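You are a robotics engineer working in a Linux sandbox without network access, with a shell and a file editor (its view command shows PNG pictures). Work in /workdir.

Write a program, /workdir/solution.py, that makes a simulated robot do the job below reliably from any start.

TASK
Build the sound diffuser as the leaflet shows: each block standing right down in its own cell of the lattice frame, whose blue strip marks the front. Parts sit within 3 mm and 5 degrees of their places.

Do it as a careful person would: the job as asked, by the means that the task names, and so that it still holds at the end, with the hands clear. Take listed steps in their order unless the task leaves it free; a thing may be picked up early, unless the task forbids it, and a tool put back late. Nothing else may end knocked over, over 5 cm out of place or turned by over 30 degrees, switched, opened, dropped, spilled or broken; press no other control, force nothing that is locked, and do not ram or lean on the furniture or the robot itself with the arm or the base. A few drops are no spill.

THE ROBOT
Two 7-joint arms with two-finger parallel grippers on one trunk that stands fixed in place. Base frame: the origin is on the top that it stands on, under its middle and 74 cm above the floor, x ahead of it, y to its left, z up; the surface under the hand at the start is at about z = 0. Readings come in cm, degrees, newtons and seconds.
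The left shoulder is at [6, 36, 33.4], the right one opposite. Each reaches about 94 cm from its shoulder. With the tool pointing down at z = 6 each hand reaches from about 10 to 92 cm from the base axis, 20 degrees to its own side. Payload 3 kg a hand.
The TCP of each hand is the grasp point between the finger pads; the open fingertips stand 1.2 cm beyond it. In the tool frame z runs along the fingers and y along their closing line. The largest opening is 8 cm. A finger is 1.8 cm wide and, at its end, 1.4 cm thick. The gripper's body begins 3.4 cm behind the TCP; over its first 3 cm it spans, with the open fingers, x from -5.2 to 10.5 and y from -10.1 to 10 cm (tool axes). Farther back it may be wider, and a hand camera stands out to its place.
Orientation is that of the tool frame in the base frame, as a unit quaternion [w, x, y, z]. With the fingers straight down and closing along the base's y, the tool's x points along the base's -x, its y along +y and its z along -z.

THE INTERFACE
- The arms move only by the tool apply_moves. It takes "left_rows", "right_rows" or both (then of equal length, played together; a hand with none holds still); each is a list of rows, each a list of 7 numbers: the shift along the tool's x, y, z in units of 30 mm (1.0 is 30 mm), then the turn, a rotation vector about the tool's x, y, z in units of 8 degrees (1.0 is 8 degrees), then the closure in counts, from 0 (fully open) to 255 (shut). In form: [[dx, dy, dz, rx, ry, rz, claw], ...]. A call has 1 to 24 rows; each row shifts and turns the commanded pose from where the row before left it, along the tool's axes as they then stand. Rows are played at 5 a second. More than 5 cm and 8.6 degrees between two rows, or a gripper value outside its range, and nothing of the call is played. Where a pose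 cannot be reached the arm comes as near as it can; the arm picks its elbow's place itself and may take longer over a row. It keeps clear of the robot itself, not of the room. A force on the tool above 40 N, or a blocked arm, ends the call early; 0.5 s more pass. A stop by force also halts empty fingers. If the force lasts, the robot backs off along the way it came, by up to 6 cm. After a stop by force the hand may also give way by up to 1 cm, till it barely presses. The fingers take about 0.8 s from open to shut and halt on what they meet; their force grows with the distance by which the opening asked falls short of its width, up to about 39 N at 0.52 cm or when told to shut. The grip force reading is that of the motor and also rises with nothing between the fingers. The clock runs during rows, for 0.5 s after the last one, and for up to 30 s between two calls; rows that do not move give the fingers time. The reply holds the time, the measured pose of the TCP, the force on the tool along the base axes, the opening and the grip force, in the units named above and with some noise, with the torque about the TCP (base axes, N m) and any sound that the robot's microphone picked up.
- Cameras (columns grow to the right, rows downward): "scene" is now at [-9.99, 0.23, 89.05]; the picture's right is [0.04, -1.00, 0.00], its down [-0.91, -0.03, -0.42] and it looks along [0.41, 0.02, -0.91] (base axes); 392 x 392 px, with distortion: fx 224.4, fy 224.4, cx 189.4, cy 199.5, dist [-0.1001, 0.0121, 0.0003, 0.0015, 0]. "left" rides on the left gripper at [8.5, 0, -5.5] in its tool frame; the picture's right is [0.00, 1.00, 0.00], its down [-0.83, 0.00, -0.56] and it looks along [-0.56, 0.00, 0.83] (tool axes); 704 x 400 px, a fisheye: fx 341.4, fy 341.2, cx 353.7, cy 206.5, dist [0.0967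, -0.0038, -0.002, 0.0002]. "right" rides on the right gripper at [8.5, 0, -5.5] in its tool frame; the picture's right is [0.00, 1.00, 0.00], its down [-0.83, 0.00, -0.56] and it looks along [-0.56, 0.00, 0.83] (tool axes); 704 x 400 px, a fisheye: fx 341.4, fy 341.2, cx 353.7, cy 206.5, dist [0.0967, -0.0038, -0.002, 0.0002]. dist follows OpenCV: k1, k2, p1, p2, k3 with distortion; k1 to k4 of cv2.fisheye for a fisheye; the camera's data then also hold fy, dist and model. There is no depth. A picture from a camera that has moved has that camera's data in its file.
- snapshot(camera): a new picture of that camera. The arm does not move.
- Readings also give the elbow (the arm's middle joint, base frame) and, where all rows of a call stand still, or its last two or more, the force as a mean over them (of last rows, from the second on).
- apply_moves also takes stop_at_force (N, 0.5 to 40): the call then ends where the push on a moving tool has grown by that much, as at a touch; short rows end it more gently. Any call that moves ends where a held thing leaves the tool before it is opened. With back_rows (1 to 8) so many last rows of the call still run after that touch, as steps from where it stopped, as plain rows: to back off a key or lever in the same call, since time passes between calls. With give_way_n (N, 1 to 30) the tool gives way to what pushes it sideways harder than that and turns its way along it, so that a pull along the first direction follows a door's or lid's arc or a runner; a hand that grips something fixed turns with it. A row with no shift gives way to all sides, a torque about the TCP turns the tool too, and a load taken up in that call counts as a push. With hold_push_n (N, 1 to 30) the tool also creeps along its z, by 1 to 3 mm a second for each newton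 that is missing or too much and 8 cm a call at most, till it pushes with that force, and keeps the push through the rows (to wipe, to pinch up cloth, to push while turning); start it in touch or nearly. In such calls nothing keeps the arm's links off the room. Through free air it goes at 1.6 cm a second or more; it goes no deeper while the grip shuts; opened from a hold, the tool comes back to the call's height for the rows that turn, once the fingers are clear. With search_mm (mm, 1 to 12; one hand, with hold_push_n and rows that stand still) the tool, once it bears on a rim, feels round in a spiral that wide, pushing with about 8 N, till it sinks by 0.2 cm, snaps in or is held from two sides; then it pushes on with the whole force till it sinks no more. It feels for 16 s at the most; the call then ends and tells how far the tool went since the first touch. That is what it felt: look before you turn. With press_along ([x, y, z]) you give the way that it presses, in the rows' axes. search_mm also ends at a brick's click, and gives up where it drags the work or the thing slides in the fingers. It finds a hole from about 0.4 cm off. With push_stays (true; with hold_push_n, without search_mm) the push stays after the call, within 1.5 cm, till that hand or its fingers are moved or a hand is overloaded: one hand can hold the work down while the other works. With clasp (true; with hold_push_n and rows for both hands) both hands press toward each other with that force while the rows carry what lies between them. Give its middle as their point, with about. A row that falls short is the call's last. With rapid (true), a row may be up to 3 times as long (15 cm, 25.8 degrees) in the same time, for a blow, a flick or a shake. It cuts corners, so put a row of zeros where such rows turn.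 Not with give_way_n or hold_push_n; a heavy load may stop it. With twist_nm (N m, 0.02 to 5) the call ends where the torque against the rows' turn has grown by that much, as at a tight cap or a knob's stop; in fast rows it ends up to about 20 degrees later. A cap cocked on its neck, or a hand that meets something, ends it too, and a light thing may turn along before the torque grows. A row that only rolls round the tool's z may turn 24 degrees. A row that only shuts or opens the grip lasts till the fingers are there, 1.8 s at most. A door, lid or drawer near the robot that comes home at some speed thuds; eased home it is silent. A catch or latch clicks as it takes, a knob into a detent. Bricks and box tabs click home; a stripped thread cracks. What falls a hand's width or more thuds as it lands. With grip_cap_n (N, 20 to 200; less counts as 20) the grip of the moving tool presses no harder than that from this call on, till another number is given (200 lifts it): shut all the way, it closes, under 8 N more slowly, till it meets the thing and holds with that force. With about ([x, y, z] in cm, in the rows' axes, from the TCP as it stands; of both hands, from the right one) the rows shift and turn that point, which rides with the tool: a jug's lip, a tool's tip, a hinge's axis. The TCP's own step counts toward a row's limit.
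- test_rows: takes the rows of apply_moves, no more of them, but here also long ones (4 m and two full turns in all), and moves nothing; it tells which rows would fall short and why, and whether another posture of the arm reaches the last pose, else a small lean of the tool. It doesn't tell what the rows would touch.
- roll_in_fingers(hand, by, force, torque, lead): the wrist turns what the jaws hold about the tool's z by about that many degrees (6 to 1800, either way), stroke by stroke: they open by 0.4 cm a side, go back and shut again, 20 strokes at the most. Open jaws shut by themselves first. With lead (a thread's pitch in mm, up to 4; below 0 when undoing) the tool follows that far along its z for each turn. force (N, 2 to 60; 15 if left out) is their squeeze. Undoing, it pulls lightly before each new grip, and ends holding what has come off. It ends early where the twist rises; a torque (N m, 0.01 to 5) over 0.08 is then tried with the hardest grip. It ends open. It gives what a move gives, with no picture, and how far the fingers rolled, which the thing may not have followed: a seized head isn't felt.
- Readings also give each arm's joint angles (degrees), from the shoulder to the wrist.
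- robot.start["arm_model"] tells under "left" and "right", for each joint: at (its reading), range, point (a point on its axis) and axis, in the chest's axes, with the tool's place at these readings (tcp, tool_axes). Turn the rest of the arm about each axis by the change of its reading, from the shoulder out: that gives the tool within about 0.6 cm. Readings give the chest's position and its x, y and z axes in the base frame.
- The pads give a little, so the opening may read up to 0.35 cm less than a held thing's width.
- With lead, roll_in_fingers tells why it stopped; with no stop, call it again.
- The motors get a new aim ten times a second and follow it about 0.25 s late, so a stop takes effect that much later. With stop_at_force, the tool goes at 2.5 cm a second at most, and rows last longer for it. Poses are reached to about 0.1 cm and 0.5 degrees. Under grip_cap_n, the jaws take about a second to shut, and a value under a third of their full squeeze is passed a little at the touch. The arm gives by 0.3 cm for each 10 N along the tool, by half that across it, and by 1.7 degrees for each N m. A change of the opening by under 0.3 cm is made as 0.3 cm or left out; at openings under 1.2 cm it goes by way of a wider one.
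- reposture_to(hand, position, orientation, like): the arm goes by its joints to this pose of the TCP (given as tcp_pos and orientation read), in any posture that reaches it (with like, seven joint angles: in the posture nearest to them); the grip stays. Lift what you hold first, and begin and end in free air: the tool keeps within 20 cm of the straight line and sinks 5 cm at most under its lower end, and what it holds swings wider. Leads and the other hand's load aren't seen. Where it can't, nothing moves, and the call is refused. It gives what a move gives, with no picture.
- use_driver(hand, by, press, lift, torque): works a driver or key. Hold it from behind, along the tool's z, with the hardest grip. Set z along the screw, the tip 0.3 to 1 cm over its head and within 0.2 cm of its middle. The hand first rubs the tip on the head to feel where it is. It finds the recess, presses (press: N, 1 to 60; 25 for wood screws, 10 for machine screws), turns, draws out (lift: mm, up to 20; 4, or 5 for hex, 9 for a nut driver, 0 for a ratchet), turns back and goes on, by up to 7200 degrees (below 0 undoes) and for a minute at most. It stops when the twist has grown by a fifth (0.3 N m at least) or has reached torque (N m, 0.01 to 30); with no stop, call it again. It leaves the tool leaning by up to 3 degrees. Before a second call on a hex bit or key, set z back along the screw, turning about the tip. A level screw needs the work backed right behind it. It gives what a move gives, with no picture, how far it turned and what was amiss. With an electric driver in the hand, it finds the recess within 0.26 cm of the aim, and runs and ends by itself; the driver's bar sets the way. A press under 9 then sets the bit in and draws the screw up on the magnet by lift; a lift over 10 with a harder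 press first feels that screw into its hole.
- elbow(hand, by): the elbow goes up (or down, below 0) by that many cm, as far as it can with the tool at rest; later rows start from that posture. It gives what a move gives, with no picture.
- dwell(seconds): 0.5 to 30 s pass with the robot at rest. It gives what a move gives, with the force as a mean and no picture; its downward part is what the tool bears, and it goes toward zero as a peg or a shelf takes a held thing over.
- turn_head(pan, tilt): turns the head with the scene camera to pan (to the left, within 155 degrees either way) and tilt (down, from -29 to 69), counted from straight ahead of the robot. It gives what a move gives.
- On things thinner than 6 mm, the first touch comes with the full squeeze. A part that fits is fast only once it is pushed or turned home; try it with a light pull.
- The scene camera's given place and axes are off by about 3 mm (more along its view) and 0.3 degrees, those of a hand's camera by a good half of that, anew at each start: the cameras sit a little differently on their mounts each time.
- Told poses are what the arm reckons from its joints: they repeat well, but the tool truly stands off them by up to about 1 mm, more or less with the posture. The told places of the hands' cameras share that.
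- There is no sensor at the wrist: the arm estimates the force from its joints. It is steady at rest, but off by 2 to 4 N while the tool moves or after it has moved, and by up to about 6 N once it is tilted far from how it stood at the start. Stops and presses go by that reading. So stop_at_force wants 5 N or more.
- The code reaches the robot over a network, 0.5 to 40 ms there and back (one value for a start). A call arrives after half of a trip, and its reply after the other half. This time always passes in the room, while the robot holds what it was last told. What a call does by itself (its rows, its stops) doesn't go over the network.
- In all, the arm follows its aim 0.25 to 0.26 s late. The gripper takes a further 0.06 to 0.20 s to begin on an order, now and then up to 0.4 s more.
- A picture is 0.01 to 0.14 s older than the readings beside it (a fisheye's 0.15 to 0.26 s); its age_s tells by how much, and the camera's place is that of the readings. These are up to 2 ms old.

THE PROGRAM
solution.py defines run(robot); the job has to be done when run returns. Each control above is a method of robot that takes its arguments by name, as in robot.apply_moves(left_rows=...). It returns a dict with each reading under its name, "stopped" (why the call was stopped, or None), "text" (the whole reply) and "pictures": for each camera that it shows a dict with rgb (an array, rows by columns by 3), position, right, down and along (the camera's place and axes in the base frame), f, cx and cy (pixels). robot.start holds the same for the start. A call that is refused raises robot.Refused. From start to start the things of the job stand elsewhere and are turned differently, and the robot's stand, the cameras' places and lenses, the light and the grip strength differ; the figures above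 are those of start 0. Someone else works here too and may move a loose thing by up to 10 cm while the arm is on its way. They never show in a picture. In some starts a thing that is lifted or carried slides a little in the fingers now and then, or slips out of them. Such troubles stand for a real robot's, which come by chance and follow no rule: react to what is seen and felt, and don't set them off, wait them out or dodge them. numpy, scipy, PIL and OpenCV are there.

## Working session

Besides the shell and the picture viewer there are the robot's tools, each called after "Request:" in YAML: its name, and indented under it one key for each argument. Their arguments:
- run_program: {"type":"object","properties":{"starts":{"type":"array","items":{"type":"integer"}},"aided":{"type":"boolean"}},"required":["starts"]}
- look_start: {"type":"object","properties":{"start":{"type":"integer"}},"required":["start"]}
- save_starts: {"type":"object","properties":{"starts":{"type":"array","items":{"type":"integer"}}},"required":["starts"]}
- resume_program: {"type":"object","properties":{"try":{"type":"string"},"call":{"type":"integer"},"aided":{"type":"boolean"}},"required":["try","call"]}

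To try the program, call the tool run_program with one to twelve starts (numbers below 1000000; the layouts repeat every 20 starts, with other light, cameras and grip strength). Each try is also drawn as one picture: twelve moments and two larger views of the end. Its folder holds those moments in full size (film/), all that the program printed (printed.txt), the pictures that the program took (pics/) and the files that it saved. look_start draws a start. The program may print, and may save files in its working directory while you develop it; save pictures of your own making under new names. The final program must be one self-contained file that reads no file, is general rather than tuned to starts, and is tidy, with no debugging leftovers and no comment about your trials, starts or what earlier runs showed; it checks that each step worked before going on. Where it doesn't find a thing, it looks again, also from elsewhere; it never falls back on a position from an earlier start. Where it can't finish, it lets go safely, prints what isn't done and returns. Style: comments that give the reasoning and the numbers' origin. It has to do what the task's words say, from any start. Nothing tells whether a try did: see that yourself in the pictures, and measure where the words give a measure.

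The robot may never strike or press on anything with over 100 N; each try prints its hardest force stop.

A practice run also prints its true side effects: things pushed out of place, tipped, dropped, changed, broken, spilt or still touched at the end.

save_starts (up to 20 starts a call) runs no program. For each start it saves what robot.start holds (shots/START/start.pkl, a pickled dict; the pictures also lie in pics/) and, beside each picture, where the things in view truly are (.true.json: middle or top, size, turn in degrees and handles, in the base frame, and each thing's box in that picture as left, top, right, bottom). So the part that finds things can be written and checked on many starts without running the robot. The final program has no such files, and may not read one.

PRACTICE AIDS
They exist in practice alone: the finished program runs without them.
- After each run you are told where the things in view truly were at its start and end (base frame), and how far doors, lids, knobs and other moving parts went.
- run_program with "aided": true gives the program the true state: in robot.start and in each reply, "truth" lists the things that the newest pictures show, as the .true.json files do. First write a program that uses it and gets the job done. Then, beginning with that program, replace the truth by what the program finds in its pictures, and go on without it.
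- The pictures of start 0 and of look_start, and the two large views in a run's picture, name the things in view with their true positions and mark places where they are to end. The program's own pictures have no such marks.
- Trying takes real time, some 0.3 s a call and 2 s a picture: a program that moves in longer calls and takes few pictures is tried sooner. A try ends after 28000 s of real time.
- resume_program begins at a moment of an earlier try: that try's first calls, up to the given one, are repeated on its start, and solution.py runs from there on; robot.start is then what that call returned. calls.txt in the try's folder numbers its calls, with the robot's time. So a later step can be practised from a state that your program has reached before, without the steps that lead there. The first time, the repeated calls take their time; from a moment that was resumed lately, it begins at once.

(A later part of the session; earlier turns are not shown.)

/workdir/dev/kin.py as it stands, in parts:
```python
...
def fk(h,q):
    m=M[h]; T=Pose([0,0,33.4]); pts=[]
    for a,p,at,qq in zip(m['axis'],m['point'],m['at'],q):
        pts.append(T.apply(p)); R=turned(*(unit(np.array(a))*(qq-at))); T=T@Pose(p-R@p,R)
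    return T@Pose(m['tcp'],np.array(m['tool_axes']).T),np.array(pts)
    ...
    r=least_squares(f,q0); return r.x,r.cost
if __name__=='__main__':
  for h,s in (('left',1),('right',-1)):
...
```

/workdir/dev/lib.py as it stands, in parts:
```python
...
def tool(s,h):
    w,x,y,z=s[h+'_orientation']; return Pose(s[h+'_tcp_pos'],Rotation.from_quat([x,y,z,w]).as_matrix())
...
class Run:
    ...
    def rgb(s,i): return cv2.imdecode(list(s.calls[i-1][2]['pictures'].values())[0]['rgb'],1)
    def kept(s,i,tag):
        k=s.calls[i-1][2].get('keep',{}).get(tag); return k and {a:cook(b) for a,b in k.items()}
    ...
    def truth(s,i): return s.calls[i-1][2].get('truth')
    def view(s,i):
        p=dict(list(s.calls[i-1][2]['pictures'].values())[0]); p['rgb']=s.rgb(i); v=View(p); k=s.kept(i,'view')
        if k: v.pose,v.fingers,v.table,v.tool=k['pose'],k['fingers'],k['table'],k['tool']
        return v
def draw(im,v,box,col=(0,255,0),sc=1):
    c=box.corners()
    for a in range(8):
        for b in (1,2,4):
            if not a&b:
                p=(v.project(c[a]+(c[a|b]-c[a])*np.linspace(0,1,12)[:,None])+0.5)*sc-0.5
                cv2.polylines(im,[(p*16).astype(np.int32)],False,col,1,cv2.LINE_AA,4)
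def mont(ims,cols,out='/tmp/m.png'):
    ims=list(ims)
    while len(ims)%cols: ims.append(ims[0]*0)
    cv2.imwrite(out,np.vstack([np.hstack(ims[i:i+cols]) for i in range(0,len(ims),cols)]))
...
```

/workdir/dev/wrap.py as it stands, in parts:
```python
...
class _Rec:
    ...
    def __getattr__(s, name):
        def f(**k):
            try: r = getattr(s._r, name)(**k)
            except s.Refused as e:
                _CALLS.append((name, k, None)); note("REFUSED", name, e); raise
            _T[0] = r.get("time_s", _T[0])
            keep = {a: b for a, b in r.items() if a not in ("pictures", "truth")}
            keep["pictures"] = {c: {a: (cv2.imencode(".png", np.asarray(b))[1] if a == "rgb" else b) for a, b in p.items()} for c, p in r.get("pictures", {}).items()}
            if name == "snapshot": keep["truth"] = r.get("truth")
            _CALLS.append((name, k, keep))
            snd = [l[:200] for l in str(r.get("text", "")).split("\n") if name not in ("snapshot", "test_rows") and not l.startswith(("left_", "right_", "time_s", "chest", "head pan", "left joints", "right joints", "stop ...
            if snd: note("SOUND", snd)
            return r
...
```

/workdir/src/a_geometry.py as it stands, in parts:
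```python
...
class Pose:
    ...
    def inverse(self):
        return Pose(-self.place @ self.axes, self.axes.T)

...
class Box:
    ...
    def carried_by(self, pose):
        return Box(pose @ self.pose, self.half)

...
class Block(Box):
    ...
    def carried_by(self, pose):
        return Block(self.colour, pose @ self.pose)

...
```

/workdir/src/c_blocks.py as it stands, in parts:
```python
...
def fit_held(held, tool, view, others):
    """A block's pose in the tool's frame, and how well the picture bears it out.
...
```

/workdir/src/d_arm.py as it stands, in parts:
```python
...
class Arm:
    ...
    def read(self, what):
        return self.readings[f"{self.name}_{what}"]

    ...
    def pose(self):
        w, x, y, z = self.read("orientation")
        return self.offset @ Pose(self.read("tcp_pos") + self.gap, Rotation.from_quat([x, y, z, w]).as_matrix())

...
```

View /tmp/m.png

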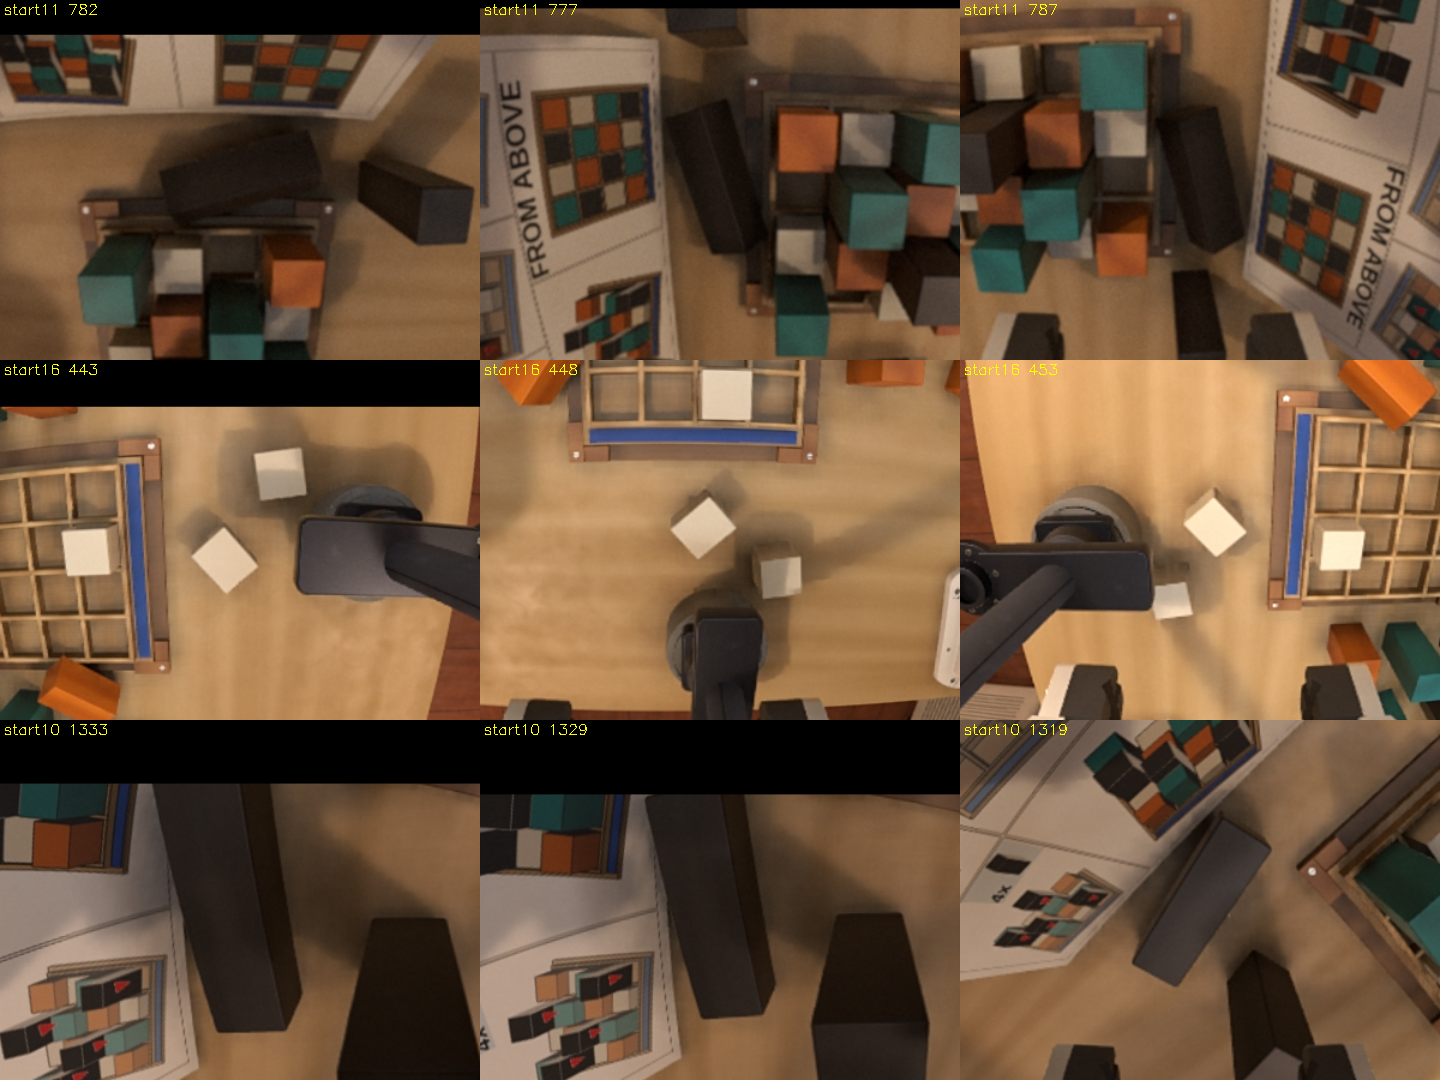

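```bash
cd /workdir && sed -i 's/"stops so far", /"stops so far", "hardest press", /' dev/wrap.py; awk '$1>=545 && $1<=574' runs/020_start12/notes.txt | grep -av "hardest press of base, trunk or arm so far: 44 N'\]$\|test every" | cut -c1-170 | tail -14; grep -a "blocked" runs/020_start12/notes.txt | head -2 | cut -c1-220; python3 - <<'E'
exec(open('/workdir/dev/kin.py').read().split("if __name__")[0])
R=Run('020_start12'); q=R.calls[569][2]['left_joint angles']; print(q, fk('left',q)[1].round())
ims=[]
for r,i in (('020_start12',569),('020_start12',574),('020_start16',216),('020_start10',1104),('020_start10',1114),('020_start10',1094)):
    R=Run(r); i=min(R.snaps,key=lambda s:abs(s-i)); im=np.ascontiguousarray(R.rgb(i)[...,::-1]); v=R.view(i)
    k=R.kept(i,'measure')
    if k: draw(im,v,fit_held(k['block'].carried_by(v.tool.inverse()),v.tool,v,k['others'])[0].carried_by(v.tool)); print(r,i,[ (t['centre'],t['tilt']) for t in R.truth(i) if np.linalg.norm(t['centre']-k['block'].pose.place)<4])
    cv2.putText(im,f'{r[4:]} {i}',(3,14),0,0.5,(0,255,255),1); ims.append(cv2.resize(im,None,fx=0.75,fy=0.75))
mont(ims,3)
E
awk '$1>=1093 && $1<=1114' runs/020_start10/notes.txt | cut -c1-150 | grep -av "test\|grip 5"
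```

```text
561  763.6 move left [48.37 38.91  6.99] 150 err [-0.25 -0.2  -0.3 ] [-0.08  0.14  0.04] [-0.7, 1.6, -1.0] 3.77 None
562  763.6 aside [42.   39.    2.25] 0 -30 60 failed 0
563  765.1 move left [48.34 38.89 10.49] 150 err [0.17 0.22 0.34] [0. 0. 0.] [-1.1, 0.9, 0.0] 3.77 None
564  770.4 move left [42.73 38.61 10.49] -30 err [16.93  0.89  0.01] [-22.12 -15.23 -52.15] [1.2, 1.8, 0.1] 3.77 None
565  773.0 move left [42.73 38.61 10.49] -30 err [ 0.23 -0.08 -0.61] [-0.35  0.13  0.22] [-0.3, 1.9, 0.0] 3.77 None
566  773.9 move left [42.73 38.61  5.99] -30 err [-0.43  0.29  0.49] [ 0.24 -0.03  0.14] [-0.6, 1.5, 1.9] 3.77 None
568  775.0 measure  [-0.27 -0.02  1.02] chg [-0.53  0.1  -0.63] [-0.12 -0.35  0.12] 0.86
569  785.4 move left [42.66 38.64  5.  ] -30 err [ 0.31  0.13 -0.39] [-0.11 -0.22 -0.09] [-0.8, 1.7, 1.5] 3.77 None
570  787.1 move left [42.66 38.64  2.2 ] -30 err [ 3.11 -1.68 18.31] [-0.53 -1.02  0.06] [-2.4, 1.2, 1.0] 3.77 stopped in row 7 (left hand): the arm was blocked (forearm 
570  787.1 down [ 0.32 -0.18  1.02]
571  788.0 grip 4.80 4.78 0.10 [-1.2, 1.7, 0.9] None
572  789.0 move left [43.07 38.5   8.56] -30 err [-1.49  0.03 -0.1 ] [0. 0. 0.] [-1.2, 3.5, -0.2] 4.78 None
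574  790.1 sight [ 0.64 -0.69 -0.35] [0.   0.   1.06] 0.25
574  790.1 TROUBLE the block did not stay where it was set down
570  787.1 move left [42.66 38.64  2.2 ] -30 err [ 3.11 -1.68 18.31] [-0.53 -1.02  0.06] [-2.4, 1.2, 1.0] 3.77 stopped in row 7 (left hand): the arm was blocked (forearm on something outside); the commanded pose is now t
[47.5, 46.7, -39.5, 120.8, 4.5, 77.5, -30.6] [[ 6. 36. 33.]
 [ 6. 36. 33.]
 [22. 19. 55.]
 [28. 19. 50.]
 [53. 28. 21.]
 [53. 28. 21.]
 [51. 34.  9.]]
020_start12 568 [([42.2, 39.0, 5.4], 0)]
020_start16 216 [([47.9, -35.9, 6.4], 0)]
020_start10 1104 [([35.9, 38.8, 8.9], 179)]
1094 1617.5 sight [ 0.26 -1.35 -0.07] [-0.32 -0.03 -0.06] 0.75
1095 1618.4 move left [40.89 36.85  6.55] -88 err [ 0.1  -0.91  0.57] [ 0.07 -0.11  0.08] [-0.4, 0.0, 0.5] 5.58 None
1096 1620.4 move left [40.87 36.85  2.85] -88 err [ 0.45  0.51 -0.13] [ 0.07 -0.11  0.08] [-0.4, -0.3, 0.5] 5.58 None
1097 1622.0 grip 0 3.78 21.10 [-0.3, -0.4, 0.7] None
1098 1623.0 move left [40.92 36.88  7.03] -87 err [ 0.02 -0.13  0.  ] [0.16 0.   0.  ] [0.0, -0.3, -1.7] 3.78 None
1099 1623.0 aside [36. 39.  6.] 0 -60 60 failed 0
1100 1624.5 move left [40.92 36.87 15.03] -87 err [0.28 0.48 0.41] [0. 0. 0.] [-0.4, -0.2, -1.5] 3.78 None
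1101 1628.0 move left [36.41 38.34 15.03] -60 err [-0.28 -0.42 -0.04] [-0.19  0.17 -0.45] [-0.9, -0.9, 1.5] 3.78 None
1102 1628.8 move left [36.41 38.34 13.53] -60 err [-0.29 -0.11 -0.14] [-0.08 -0.21  0.1 ] [-1.8, -1.2, 2.4] 3.78 None
1104 1629.9 measure SLID [-2.42 -0.02  4.67] chg [11.19  0.17 17.32] [-0.09 20.98  0.26] 0.84
1105 1629.9 aside [36. 39.  6.] 0 -30 39 failed 0
1106 1633.1 move left [36.35 38.35 14.15] -60 err [ 0.01  0.3  -0.6 ] [ 0.03  0.05 -0.05] [-2.4, -0.7, 1.1] 3.78 None
1107 1635.0 move left [36.92 38.47 14.15] -30 err [ 0.39 -0.17  0.4 ] [-0.08  0.21  0.3 ] [-0.8, -0.9, -0.3] 3.78 None
1108 1635.8 move left [36.92 38.47 14.15] -30 err [ 0.19 -0.37  0.1 ] [-0.06 -0.24 -0.37] [-1.6, -0.9, 0.1] 3.78 None
1109 1636.7 move left [36.92 38.47 13.15] -30 err [-0.32  0.13 -0.3 ] [0.44 0.33 0.25] [-0.1, -0.8, 1.1] 3.78 None
1110 1639.3 move left [36.92 38.47 10.35] -30 err [0.76 0.64 4.  ] [-0.03 -0.29  0.11] [-0.9, 0.6, 2.8] 3.78 stopped in row 10 (left hand): the force 
1110 1639.3 down [ 0.1   0.06 -0.41]
1111 1640.3 SOUND ['heard: thud']
1111 1640.3 grip 4.80 4.77 0.00 [-1.2, 0.1, 1.8] None
1112 1641.2 move left [36.98 38.51 15.24] -30 err [-0.82 -0.38  0.2 ] [-0.08 -0.02  0.17] [-0.8, -0.3, 0.7] 4.77 None
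1114 1642.3 sight [-1.59 -1.56 -0.01] [-0.02 -0.04 -3.53] 0.24
1114 1642.3 TROUBLE the block did not stay where it was set down
```

View /tmp/m.png

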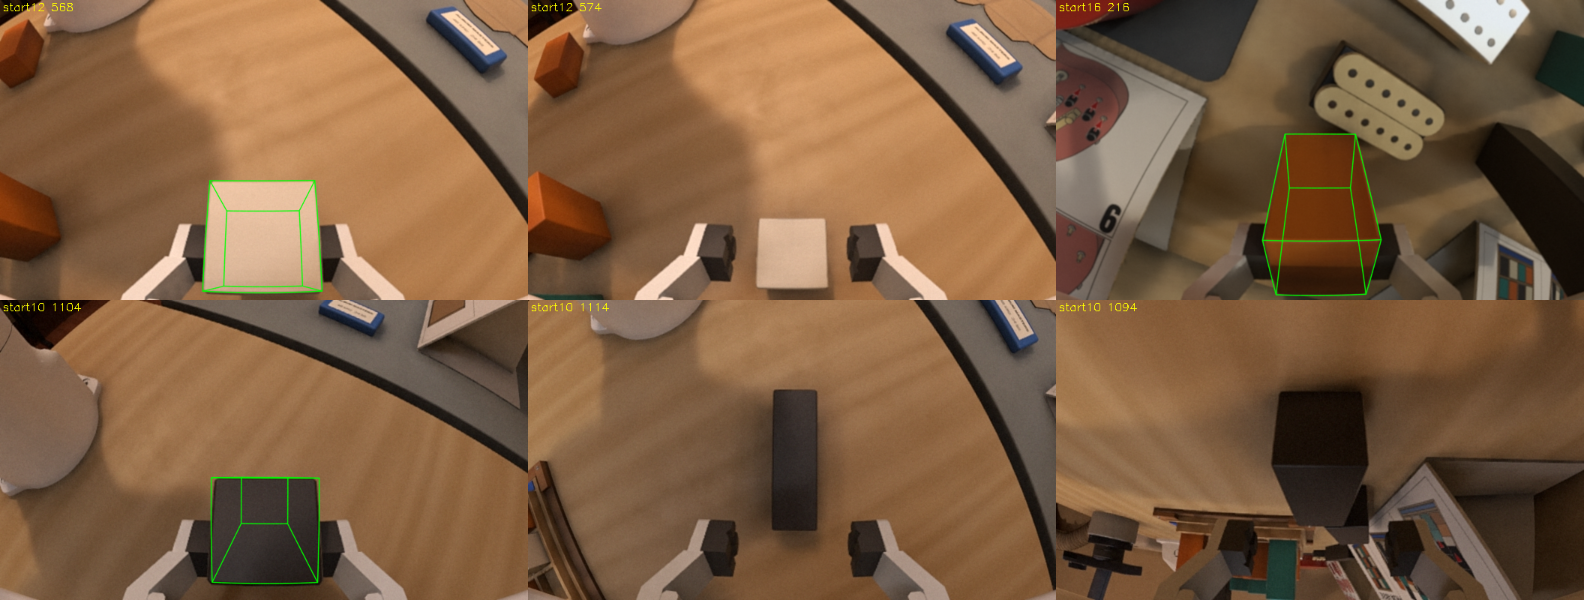

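```bash
cd /workdir; wc -l src/*.py; cat src/a_geometry.py
```

```text
  196 src/a_geometry.py
  282 src/b_vision.py
  222 src/c_blocks.py
  176 src/d_arm.py
  534 src/e_job.py
 1410 total
"""Build the sound diffuser: sixteen blocks into a lattice frame, as the leaflet shows.

The program finds the frame, reads the plan off the leaflet, calibrates each arm against the
lattice, and then sets the blocks in, the short ones first. A cell leaves a block 1 mm of play
on each side, so every block is measured again in the fingers before it is lowered, and is
lowered by feel. Lengths are in cm, angles in degrees, forces in N.
"""
import collections
import functools
import itertools

import cv2
import numpy as np
from scipy.ndimage import gaussian_filter, gaussian_filter1d
from scipy.spatial.transform import Rotation

# The kit, as measured. The lengths stand in the order of the leaflet's steps.
SIDE, ROUNDING = 3.8, 0.1         # a block's width, and the radius of its edges
LENGTH = {"white": 4.5, "orange": 7.0, "teal": 9.5, "black": 12.0}
PITCH, WALL = 4.4, 0.4            # of the lattice; a cell is 4.0 wide
FLOOR, RIM = 1.5, 3.0             # heights of the cells' floor and of the walls' tops
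STRIP_LENGTH, STRIP_AHEAD = 17.2, 9.9   # the blue strip, and its distance from the frame's middle
JIG_HALF, JIG_TOP = 11.8, 1.8     # the screwed-down jig that holds the frame
SHEET = (43.0, 30.5)              # the leaflet's width and height
SHEET_LEAN = 30.0                 # it leans back this far from the vertical
PLAN_PITCH = 2.3                  # the squares of its view "from above"
PLAN_OFF_MIDDLE = 13.0            # that view's middle lies this far right of the sheet's
WALL_BEHIND = 34.0                # from the frame's middle to the foam on the wall behind the bench

# The robot, from its description.
SHOULDER = (6.0, 36.0, 33.4)
FULL_OPENING, SHUT = 8.0, 255     # in cm, and in the gripper's counts
FINGERTIP = 1.2                   # the tips stand this far beyond the TCP
CAMERA_IN_TOOL = np.array([8.5, 0.0, -5.5])
TOOL_DOWN = np.diag([-1.0, 1.0, -1.0])
UP = np.array([0.0, 0.0, 1.0])
HEADINGS = (0, 90, 180, 270)


# ---------------------------------------------------------------- geometry

def turned(x=0.0, y=0.0, z=0.0):
    """The matrix of a rotation vector given in degrees."""
    return Rotation.from_rotvec([x, y, z], degrees=True).as_matrix()


def rotation_vector(matrix):
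    return Rotation.from_matrix(matrix).as_rotvec(degrees=True)


def wrapped(angle):
    return (angle + 180) % 360 - 180


def unit(vectors):
    return vectors / (np.linalg.norm(vectors, axis=-1, keepdims=True) + 1e-12)


class Pose:
    """A place and three axes (the columns of a matrix); a @ b is b as seen from a's parent."""

    def __init__(self, place=(0, 0, 0), axes=np.eye(3)):
        self.place, self.axes = np.array(place, float), np.array(axes, float)

    def __matmul__(self, other):
        return Pose(self.apply(other.place), self.axes @ other.axes)

    def apply(self, points):
        return np.asarray(points) @ self.axes.T + self.place

    def inverse(self):
        return Pose(-self.place @ self.axes, self.axes.T)

    def shifted(self, by):
        return Pose(self.place + by, self.axes)

    def at_height(self, z):
        return Pose([self.place[0], self.place[1], z], self.axes)

    def nudged(self, change):
        """Shifted along and turned about its own axes by six numbers."""
        return self @ Pose(change[:3], turned(*change[3:]))

    def distance(self, other):
        """How far apart two poses are, counting a turn by what it moves at 10 cm."""
        return np.linalg.norm(self.apply(10 * np.eye(3)) - other.apply(10 * np.eye(3)), axis=1).max()

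    @property
    def heading(self):
        """The turn about the vertical, read off the y axis (a tool's closing line)."""
        return np.degrees(np.arctan2(-self.axes[0, 1], self.axes[1, 1]))

    @property
    def tilt(self):
        """How far the z axis (a tool's fingers) is from pointing straight down."""
        return np.degrees(np.arccos(np.clip(-self.axes[2, 2], -1, 1)))


def tool_pose(place, heading, pitch=0.0):
    """Fingers down. At heading 0 they close along y and the camera is on the robot's side."""
    return Pose(place, turned(z=heading) @ TOOL_DOWN @ turned(y=pitch))


class Box:
    def __init__(self, pose, half):
        self.pose, self.half = pose, np.array(half, float)

    @staticmethod
    def between(low, high):
        low, high = np.array(low, float), np.array(high, float)
        return Box(Pose((low + high) / 2), np.abs(high - low) / 2)

    def carried_by(self, pose):
        return Box(pose @ self.pose, self.half)

    def corners(self):
        return self.pose.apply(np.array(list(itertools.product((-1, 1), repeat=3))) * self.half)


class Block(Box):
    """A block; its z axis runs along its length."""

    def __init__(self, colour, pose):
        super().__init__(pose, [SIDE / 2, SIDE / 2, LENGTH[colour] / 2])
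        self.colour = colour

    @staticmethod
    def standing(colour, foot, heading):
        return Block(colour, Pose(foot + UP * LENGTH[colour] / 2, turned(z=heading)))

    def carried_by(self, pose):
        return Block(self.colour, pose @ self.pose)

    @property
    def top(self):
        return self.pose.apply([0, 0, self.half[2]])

    @property
    def foot(self):
        return self.pose.apply([0, 0, -self.half[2]])

    @property
    def lean(self):
        return min(self.pose.tilt, 180 - self.pose.tilt)


# The eight turns that leave a block looking as it did.
LIKE_TURNS = [Pose(axes=turned(x=flip) @ turned(z=heading)) for flip in (0, 180) for heading in HEADINGS]


@functools.lru_cache
def hand_boxes(opening):
    """The gripper in its tool frame: pads, slanting fingers, body, camera boom, wrist."""
    boxes = []
    for side in (-1, 1):
        inner = side * opening / 2
        boxes.append(Box.between([-0.9, inner, -0.6], [0.9, inner + side * 1.5, FINGERTIP]))
        boxes.append(Box.between([-1.1, inner, -3.4], [1.1, inner + side * 2.7, -0.6]))
    return boxes + [Box.between([-2.6, -10.2, -11.0], [2.6, 10.2, -3.4]),
                    Box.between([-5.3, -1.8, -9.0], [10.6, 1.8, -4.3]),
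                    Box.between([-6.0, -6.0, -24.0], [6.0, 6.0, -10.5])]


def carried(boxes, pose):
    return [box.carried_by(pose) for box in boxes]


def stacked(boxes):
    return (np.array([box.pose.place for box in boxes]), np.array([box.pose.axes for box in boxes]),
            np.array([box.half for box in boxes]))


def gaps(boxes, obstacles, plenty):
    """Each obstacle's least gap to some boxes (up to plenty), by separating axes; below 0 is overlap."""
    least = np.full(len(obstacles), plenty, float)
    if not obstacles:
        return least
    (place_a, axes_a, half_a), (place_b, axes_b, half_b) = stacked(boxes), stacked(obstacles)
    reach_a = (np.abs(axes_a) * half_a[:, None]).sum(2)
    reach_b = (np.abs(axes_b) * half_b[:, None]).sum(2)
    apart = np.abs(place_a[:, None] - place_b) - reach_a[:, None] - reach_b
    a, b = np.nonzero(apart.max(2) < plenty)
    if len(a):
        rows_a, rows_b = axes_a[a].transpose(0, 2, 1), axes_b[b].transpose(0, 2, 1)
        crossed = np.cross(rows_a[:, :, None], rows_b[:, None]).reshape(-1, 9, 3)
        tests = unit(np.concatenate([rows_a, rows_b, crossed], 1))
        gap = (np.abs((tests * (place_a[a] - place_b[b])[:, None]).sum(2))
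               - (np.abs(tests @ axes_a[a]) * half_a[a][:, None]).sum(2)
               - (np.abs(tests @ axes_b[b]) * half_b[b][:, None]).sum(2))
        gap[np.abs(tests).sum(2) < 0.5] = -np.inf       # parallel edges give no axis
        np.minimum.at(least, b, gap.max(1))
    return least


def clearance(boxes, obstacles, plenty=3.0):
    return gaps(boxes, obstacles, plenty).min(initial=plenty)
```

```bash
cd /workdir; cat src/e_job.py | sed -n 1,420p
```

```text
# ---------------------------------------------------------------- the job

TABLE = Box.between([-100, -100, -5], [100, 100, 0])
LEAST_ROOM = 0.25                 # the hand's box model and the fitted poses are good to about this
LET_GO = 4.8                      # the opening that frees a block without touching its neighbours
STAND_OFF = 4.2                   # backed off this far from the deepest grip, the tips are 1 cm over the block
CARRY_ROOM = 3.0                  # round a carried block, as it may slide in the fingers
ATTEMPTS = 14                     # moves and recoveries that one block may take

# hold is the tool's pose in the block's axes, and the hand comes in and leaves along away. A grasp
# leads either straight to a cell, or to a spot aside. in_way are the loose blocks that must go first.
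Grasp = collections.namedtuple("Grasp", "merit arm block hold away opening to_cell in_way")


class GiveUp(Exception):
    """The job cannot be finished."""


def holds_on(block):
    """The ways to have a block between the fingers: (turn of its axes, TCP, pitch, opening, merit)."""
    half = block.half[2]
    for turn in LIKE_TURNS:
        upward = (block.pose @ turn).axes[2]
        if block.lean < 25:
            # A deep grip outlasts a slide; a shallow one keeps the hand over taller neighbours.
            # Deeper than 2 cm, the block's top leaves the camera's picture.
            points = [((0, 0, half - depth), merit) for depth, merit
                      in ((2.0, 0.8), (1.5, 0.7), (1.0, 0.4), (0.6, 0.1), (0.2, -0.5)) if upward[2] > 0]
        else:
            points = [((0.8 * np.sign(upward[0]), 0, along), 0.5) for along in (half - 1.5, 0.0)]
        for (point, merit), pitch, opening in itertools.product(points, range(-120, 121, 12), (5.6, 4.7)):
            yield turn, point, pitch, opening, merit + 0.25 * (opening - 5.6)


def upward(pose):
    """As steeply up as the fingers can go without moving sideways against what is between them."""
    closing = pose.axes[:, 1]
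    return unit(UP - closing * closing[2])


class Job:
    def __init__(self, robot):
        self.robot = robot
        self.arms = [Arm(robot, "left"), Arm(robot, "right")]
        self.arm = self.arms[0]           # the one at work
        self.frame = self.plan = None
        # The camera mast's round foot, its neck, the plate that juts out over it, its pole; the arms' feet.
        self.fixed = [Box.between([-5, -4.6, 0], [4.6, 4.6, 5]), Box.between([-5, -2.7, 0], [4.6, 2.7, 10.3]),
                      Box.between([-6, -2.7, 7.5], [8.1, 2.7, 10.5]),
                      Box(Pose([-4, 0, 45], turned(y=-8)), [2.5, 2.0, 36]),
                      *(Box(Pose([3, SHOULDER[1] * side, 15]), [10, 8, 15]) for side in (1, -1))]
        self.loose, self.placed, self.spots = [], {}, []
        self.held = None                  # the block in the fingers, in the tool's frame
        self.last_seen = np.zeros(3)      # where the block in work was last known to be
        self.tried = []                   # the poses of all grasps so far
        self.random = np.random.default_rng(0)

    def obstacles(self, but=None):
        return [box for box in [*self.fixed, *self.loose, *self.placed.values()] if box is not but]

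    def free_cells(self, colour):
        return [cell for cell in self.plan if self.plan[cell] == colour and cell not in self.placed]

    def to_do(self):
        return [colour for colour in LENGTH for _ in self.free_cells(colour)]

    def missing(self, colour):
        return len(self.free_cells(colour)) - sum(block.colour == colour for block in self.loose)

    def seated(self, cell, frame=None):
        """The block that belongs in a cell, where it belongs."""
        colour = self.plan[cell]
        middle = [(1.5 - cell[0]) * PITCH, (1.5 - cell[1]) * PITCH, FLOOR + LENGTH[colour] / 2]
        return Block(colour, (frame or self.frame) @ Pose(middle))

    def is_seated(self, block, cell):
        """The task allows 3 mm and 5 degrees; a block caught on the rim stands 1.5 cm too high."""
        return np.linalg.norm(block.pose.place - self.seated(cell).pose.place) < 0.3 and block.lean < 3.5

    # ------------------------------------------------------------ getting about

    def route(self, goal, lowest, by_middle):
        """Up or down, across, and down: the lowest clear way to a pose, or None."""
        start, obstacles = self.arm.pose, [TABLE, *self.obstacles()]
        hand = hand_boxes(SIDE if self.held else FULL_OPENING)
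        margins = [1.5 if isinstance(box, Block) else 0.2 for box in obstacles]   # fixed boxes are generous

        def clear(pose):
            return ((gaps(carried(hand, pose), obstacles, 1.5) >= margins).all()
                    and not (self.held and clearance([self.held.carried_by(pose)], obstacles) < CARRY_ROOM - 0.2))

        for height in np.arange(max(lowest, goal.place[2]), 46, 1.5):
            first, last = start.at_height(height), goal.at_height(height)
            corners = [[30, 0]] if by_middle else [[start.place[0], goal.place[1]], [goal.place[0], start.place[1]]]
            ways = [[first, Pose([*corner, height], end.axes), last] for corner in corners for end in (goal, start)]
            for way in ways if by_middle else [[first, last], *ways]:
                if clear(first) and all(clear(pose) for a, b in zip(way, way[1:])
                                        for pose in self.arm.between(a, b, 2.0)):
                    return [*way, goal]
        return None

    def way_to(self, goal, *then):
        """A clear route to a pose, if the arm can go along it and on through some more poses."""
        for lowest, by_middle in ((0, False), (0, True), (30, False)):
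            way = self.route(goal, lowest, by_middle)
            if way and self.arm.reaches([*way, *then]):
                return way
        return None

    def take_turn(self, arm):
        """Only one arm is over the table at a time."""
        self.arm.get_ready()
        if arm is not self.arm:
            self.arm.park()
            self.arm = arm
            arm.get_ready()

    def looks_from(self, goals):
        """Pictures from those of some poses that the arm can get to."""
        for goal in goals:
            way = self.way_to(goal)
            if way:
                self.arm.follow(way)
                yield self.arm.look()

    def overlook(self, arm):
        """Two pictures from high up, which take in the middle and this arm's half of the table."""
        self.take_turn(arm)
        return [arm.look(), *self.looks_from([camera_pose([30, 26 * arm.side, 43], -90 * arm.side, 25)])]

    def look_round(self, point):
        """Up to three close pictures of a place, from different sides."""
        aimed = Pose([point[0], point[1], 0])
        poses = [aimed @ Pose(axes=turned(z=heading)) @ camera_pose([-10, 0, max(point[2], 6) + 22], 0, 10)
                 for heading in range(0, 360, 45)]
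        self.take_turn(min(self.arms, key=lambda arm: sorted(map(arm.strain, poses))[4] + 0.2 * (arm is not self.arm)))
        poses = sorted((pose for pose in poses if self.arm.strain(pose) < 1.2), key=self.arm.wrist)
        return list(itertools.islice(self.looks_from(poses[::2] + poses[1::2]), 3))

    # ------------------------------------------------------------ getting to know the scene

    def seek_frame(self, views):
        elsewhere = (camera_pose([x, y, 40], heading, 15) for x, y, heading in ((18, 0, 0), (30, -12, 90), (42, 0, 180)))
        self.frame = next(filter(None, map(find_frame, itertools.chain(views, self.looks_from(elsewhere)))), None)
        if not self.frame:
            raise GiveUp("the frame was not found")
        self.fixed += [Box(self.frame @ Pose(UP * RIM / 2), [2 * PITCH + WALL / 2] * 2 + [RIM / 2]),
                       Box(self.frame @ Pose(UP * JIG_TOP / 2), [JIG_HALF, JIG_HALF, JIG_TOP / 2]),
                       Box(self.frame @ Pose([WALL_BEHIND + 10, 0, 50]), [10, 100, 50])]

    def read_leaflet(self):
        for view in self.looks_from(self.frame @ camera_pose([x, y, z], 0, pitch) for x, y, z, pitch
                                    in ((3, -12, 33, 0), (0, -4, 34, 0), (-4, -10, 36, -10), (6, -18, 36, 5))):
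            reading = read_plan(view, self.frame)
            if reading:
                self.plan, sheet = reading
                self.fixed.append(sheet)
                return
        raise GiveUp("the leaflet could not be read")

    def calibrate_arm(self, high_view):
        """Pictures of the lattice from all round, with the fingertips 3 cm over the tallest block."""
        arm, views = self.arm, [high_view]
        for turn in (0, 25):
            views += self.looks_from(
                self.frame @ Pose(axes=turned(z=turn)) @ camera_pose([x, y * arm.side, 22], heading * arm.side)
                for x, y, heading in ((11, 0, -180), (0, 12, -90), (-11, 0, 0), (-6, -9, 30)))
            mount, offset, share = calibrate(views, self.frame, [])
            note("calib", len(views), mount.place, rotation_vector(mount.axes), offset.apply(self.frame.place) - self.frame.place, rotation_vector(offset.axes), share) #DEV
            if len(views) > 3 and share > 0.6:
                arm.mount, arm.offset = mount, offset
                return
        raise GiveUp(f"the {arm.name} camera's pictures do not fit the lattice")

    def prepare(self):
        for arm in self.arms:
            arm.draw_back()
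        self.arms[1].park()
        overviews = []
        for arm in self.arms:
            views = self.overlook(arm)
            if not self.frame:
                self.seek_frame(views)
                self.read_leaflet()
            self.calibrate_arm(views[0])
            for view in views:
                view.pose = arm.offset @ view.told @ arm.mount
            overviews += views
        for colour in ("teal", "orange", "black", "white"):     # the plainest first: they hide the others
            self.loose += find_standing(colour, overviews, self.obstacles(), 4)
        note("loose", [(b.colour[0], b.pose.place[:2].round(1).tolist(), round(float(b.q), 2)) for b in self.loose]) #DEV
        self.last_seen = self.frame.place
        self.hunt(overviews)
        self.spots = bare_spots(overviews, self.obstacles())

    def survey(self):
        """Look over the table again: keep the loose blocks that are where they were, and hunt for the rest."""
        views = [view for arm in sorted(self.arms, key=lambda arm: arm is not self.arm) for view in self.overlook(arm)]
        for block in list(self.loose):
            fitted, quality = confirm(block, views, self.obstacles(but=block))
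            if quality < LEAST_QUALITY:
                note("gone", block.colour, block.pose.place, quality) #DEV
                self.loose.remove(block)
            else:
                block.pose = fitted.pose
        self.hunt(views)
        upset = [cell for cell, block in self.placed.items() if top_is_wrong(block, views, self.obstacles(but=block))]
        for cell in upset:
            note("UPSET", cell) #DEV
            self.last_seen = self.placed.pop(cell).pose.place
            self.hunt(views)

    def hunt(self, overviews):
        """Find the blocks that are missing, however they lie, by close looks at all that has their colour."""
        close = {}

        def views_near(point):
            place = next((place for place in close if np.hypot(*(point - place)[:2]) < 8), tuple(point))
            if place not in close:
                close[place] = self.look_round(point)
            return close[place]

        for colour in ("teal", "orange", "black", "white"):
            for _ in range(self.missing(colour)):
                views = overviews + views_near(self.last_seen)
                for point in itertools.islice(likely_points(colour, views, self.obstacles(), self.last_seen), 6):
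                    block, quality = find_fallen(colour, point, overviews + views_near(point), self.obstacles(), self.random)
                    note("hunt", colour, point, block.pose.place, "lean", block.lean, "q", quality, len(views_near(point))) #DEV
                    if quality > LEAST_QUALITY:
                        cells = [cell for cell in self.free_cells(colour) if self.is_seated(block, cell)]
                        if cells:
                            self.placed[cells[0]] = self.seated(cells[0])
                        else:
                            self.loose.append(block)
                        break

    # ------------------------------------------------------------ choosing

    def room(self, boxes, but=None):
        """The loose blocks that are in the way of some boxes, and the room (up to 1 cm) without those."""
        obstacles = [TABLE, *self.obstacles(but)]
        gap = gaps(boxes, obstacles, 1.0)
        in_way = {box for box, room in zip(obstacles, gap) if room < LEAST_ROOM and box in self.loose}
        return in_way, min(room for box, room in zip(obstacles, gap) if box not in in_way)

    def settings(self, arm, held, but=None):
        """The ways to seat a held block in a free cell, the best first: (merit, cell, pose, in_way)."""
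        ways = []
        for cell in self.free_cells(held.colour):
            seated = self.seated(cell)
            covering = {block for block in self.loose if block is not but and clearance([seated], [block]) < 0}
            for pose in (seated.pose @ turn @ held.pose.inverse() for turn in LIKE_TURNS):
                # Tilted further, the camera no longer sees both the block's top and a side.
                if pose.tilt < 28 and (strain := arm.strain(pose.at_height(12))) < 1.5:
                    in_way, room = self.room(carried(hand_boxes(LET_GO), pose), but)
                    if room > LEAST_ROOM:
                        ways.append((room - strain - 2 * len(in_way | covering), cell, pose, in_way | covering))
        return sorted(ways, key=lambda way: -way[0])

    def grasps(self, block, to_seat):
        """All grasps of a block that nothing hinders but other loose blocks. Each extra carry costs 2."""
        settings = functools.cache(lambda arm, point, pitch: self.settings(
            arm, Block(block.colour, tool_pose(point, 0, pitch).inverse()), block) if to_seat and abs(pitch) < 28 else [])
        for turn, point, pitch, opening, merit in holds_on(block):
            grip = tool_pose(point, 0, pitch)
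            pose, hand = block.pose @ turn @ grip, hand_boxes(opening)
            if pose.tilt > 62 or clearance(carried(hand[4:], pose), [block]) < LEAST_ROOM:
                continue
            # Under something that juts out, the hand has to come in along its fingers.
            for away in (upward(pose), -pose.axes[:, 2]):
                shifts = (0 * UP, away * STAND_OFF, away * STAND_OFF + UP * 4)
                in_way, room = self.room([box for shift in shifts for box in carried(hand, pose.shifted(shift))], block)
                if room > LEAST_ROOM:
                    break
            else:
                continue
            stands_up = abs(pitch) <= 60 and clearance(carried(hand, grip.shifted(UP * block.half[2])), [TABLE]) > 0.3
            merit += room - 2 * len(in_way) - max(pose.tilt, abs(pitch) * stands_up) / 30
            # If the block is still here after a grasp from this side, that one failed: prefer another.
            merit -= 2 * sum(pose.distance(tried) < 3 for tried in self.tried)
            for arm in self.arms:
                strain = arm.strain(pose.shifted(away * STAND_OFF))
                if strain > 2.5:
                    continue
                for seating, _, _, hindering in settings(arm, point, pitch)[:1]:
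                    yield Grasp(merit - strain + min(seating - 0.6, 0), arm, block, turn @ grip, away, opening,
                                True, in_way | hindering)
                yield Grasp(merit - strain - (2.5 if stands_up else 5), arm, block, turn @ grip, away, opening,
                            False, in_way)

    def choose(self, blocks, to_seat, waiting=()):
        """The best grasp of one of some blocks, or of what stands in its way; with the route to it."""
        grasps = [grasp for block in blocks for grasp in self.grasps(block, to_seat)
                  if not grasp.in_way & set(waiting)]
        # Among grasps of about the same merit, the arm at work comes first.
        grasps.sort(key=lambda grasp: (-(grasp.merit // 0.6), grasp.arm is not self.arm, -grasp.merit))
        out_of_reach, stuck = [], set()
        for grasp in grasps:
            pose = grasp.block.pose @ grasp.hold
            if grasp.in_way & stuck or any(arm is grasp.arm and pose.distance(other) < 1.2 for arm, other in out_of_reach):
                continue
            self.take_turn(grasp.arm)
            near = pose.shifted(grasp.away * STAND_OFF)
            hover = near.at_height(max(16.0, near.place[2] + 3))
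            way = self.way_to(hover, near, pose, near, hover)
            if not way:
                out_of_reach.append((grasp.arm, pose))
                continue
            note("choose", grasp.arm.name, grasp.block.colour, grasp.block.pose.place, round(pose.heading), "tilt", round(pose.tilt), "depth", grasp.block.half[2] - abs(grasp.hold.place[2]), grasp.opening, "merit", grasp.merit, "cell" if grasp.to_cell else "ASIDE", "in_way", len(grasp.in_way), "failed", len(out_of_reach)) #DEV
            if not grasp.in_way:
                return grasp, way
            choice = len(waiting) < 3 and self.choose(grasp.in_way, False, (*waiting, grasp.block))
            if choice:
                return choice
            stuck |= grasp.in_way
        return None

    # ------------------------------------------------------------ taking

    def sight(self, block):
        """Look at a loose block, and bring its pose up to date. Tells whether it is there."""
        view, others = self.arm.look(), self.obstacles(but=block)
        fitted, share = fit_block(block, [view], others, STANDS)
        note("sight", (fitted.pose.place - block.pose.place) * 10, rotation_vector(fitted.pose.axes @ block.pose.axes.T), round(share, 2)) #DEV
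        keep("sight", block=block, others=others) #DEV
        if share > 0.5:
            block.pose = fitted.pose
        return share > 0.35

    def take(self, grasp, way):
        arm, block = self.arm, grasp.block
        self.last_seen = block.pose.place
        arm.grip(FULL_OPENING)
        arm.follow(way)
        self.sight(block)
        arm.grip(grasp.opening)
        self.tried.append(block.pose @ grasp.hold)
        arm.follow([self.tried[-1].shifted(grasp.away * STAND_OFF)], feel=9)
        # Someone may have moved it while the hand came down.
        if not self.sight(block):
            self.loose.remove(block)
            raise Trouble("the block is not where it was")
        pose = block.pose @ grasp.hold
        arm.follow([pose.shifted(grasp.away * (STAND_OFF - 0.5)), pose], feel=8)
        arm.grip(0)
        self.loose.remove(block)
        if not arm.holds_block:
            raise Trouble("the fingers did not close on the block")
        self.held = block.carried_by(arm.pose.inverse())
        arm.follow([arm.pose.shifted(grasp.away * STAND_OFF)])

    def measure(self):
        """Bring the held block's pose up to date. Returns the picture, or None if the block has slid."""
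        view, old = self.arm.look(), self.held
        keep("measure", block=self.held.carried_by(self.arm.pose), others=self.obstacles(), frame=self.frame) #DEV
        self.held = fit_held(self.held, self.arm.pose, view, self.obstacles())[0]
        share = max(f[1] for f in FITS) #DEV
        note("measure", "SLID" if self.held.pose.distance(old.pose) > 0.5 else "", self.held.pose.place, "chg", (self.held.pose.place - old.pose.place) * 10, rotation_vector(self.held.pose.axes @ old.pose.axes.T), round(share, 2)) #DEV
        return view if self.held.pose.distance(old.pose) < 0.8 else None

    def aligned(self, target):
        """The tool's pose that brings the held block to a pose, by the least turn."""
        return min((target @ turn @ self.held.pose.inverse() for turn in LIKE_TURNS),
                   key=lambda pose: np.linalg.norm(pose.axes - self.arm.pose.axes))

    def let_go(self):
        self.held, self.last_seen = None, self.arm.pose.place
        self.arm.grip(max(LET_GO, min(self.arm.opening + 0.8, FULL_OPENING)))
        self.arm.follow([self.arm.pose.shifted(upward(self.arm.pose) * (STAND_OFF + 0.3))])

    # ------------------------------------------------------------ setting aside

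    def restings(self):
        """The ways to set the held block down on the table, the best first: (block, tool's pose)."""
        arm, colour, obstacles, ways = self.arm, self.held.colour, self.obstacles(), []
        # A good spot has a hand's width of space round it, and lies 32 to 55 cm out from the shoulder.
        worth = [clearance([Box(Pose(spot + UP), [1, 1, 1])], obstacles, 11.0) / 4
                 - max(0, abs(np.hypot(*(spot - arm.shoulder)[:2]) - 43.5) - 11.5) / 5 for spot in self.spots]
        for index in np.argsort(worth)[::-1][:50]:
            for heading, (rest, height, merit) in itertools.product(range(0, 180, 30), (
                    (np.eye(3), LENGTH[colour] / 2, 5), (turned(y=90), SIDE / 2, 0))):
                block = Block(colour, Pose(self.spots[index] + UP * height, turned(z=heading) @ rest))
                for pose in (block.pose @ turn @ self.held.pose.inverse() for turn in LIKE_TURNS):
                    if pose.tilt < 65 and abs(pose.axes[2, 1]) < 0.5:
                        ways.append((merit + worth[index] - 2 * arm.strain(pose), block, pose))
        for _, block, pose in sorted(ways, key=lambda way: -way[0]):
            hand = carried(hand_boxes(LET_GO), pose)
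            if clearance(hand + [block], obstacles) > 1.0 and clearance(hand, [TABLE]) > LEAST_ROOM:
                yield block, pose

    def carry_aside(self):
        out_of_reach = []
        for block, pose in self.restings():
            if all(pose.distance(other) > 7 for other in out_of_reach):
                way = self.way_to(pose.shifted(UP * CARRY_ROOM), pose)
                if way:
                    note("aside", block.pose.place, round(block.lean), round(pose.heading), round(pose.tilt), "failed", len(out_of_reach)) #DEV
                    dev_drop(self, way) #DEV
                    self.arm.follow(way)
                    return block
                out_of_reach.append(pose)
        raise Trouble("there is no spot to set the block down")

    def set_aside(self):
        """Set the held block down where there is room, upright if the grip allows it."""
        arm, block = self.arm, self.carry_aside()
        if not self.measure():
            block = self.carry_aside()
        pose = self.aligned(block.pose)
        arm.follow([pose.shifted(UP * 2)], feel=8)
        arm.move(pose.shifted(-UP * 0.8), feel=7, stride=0.3)
        note("down", self.held.carried_by(arm.pose).pose.place - block.pose.place) #DEV
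        self.let_go()
        if not self.sight(block):
            raise Trouble("the block did not stay where it was set down")
        self.loose.append(block)

    # ------------------------------------------------------------ setting in
```

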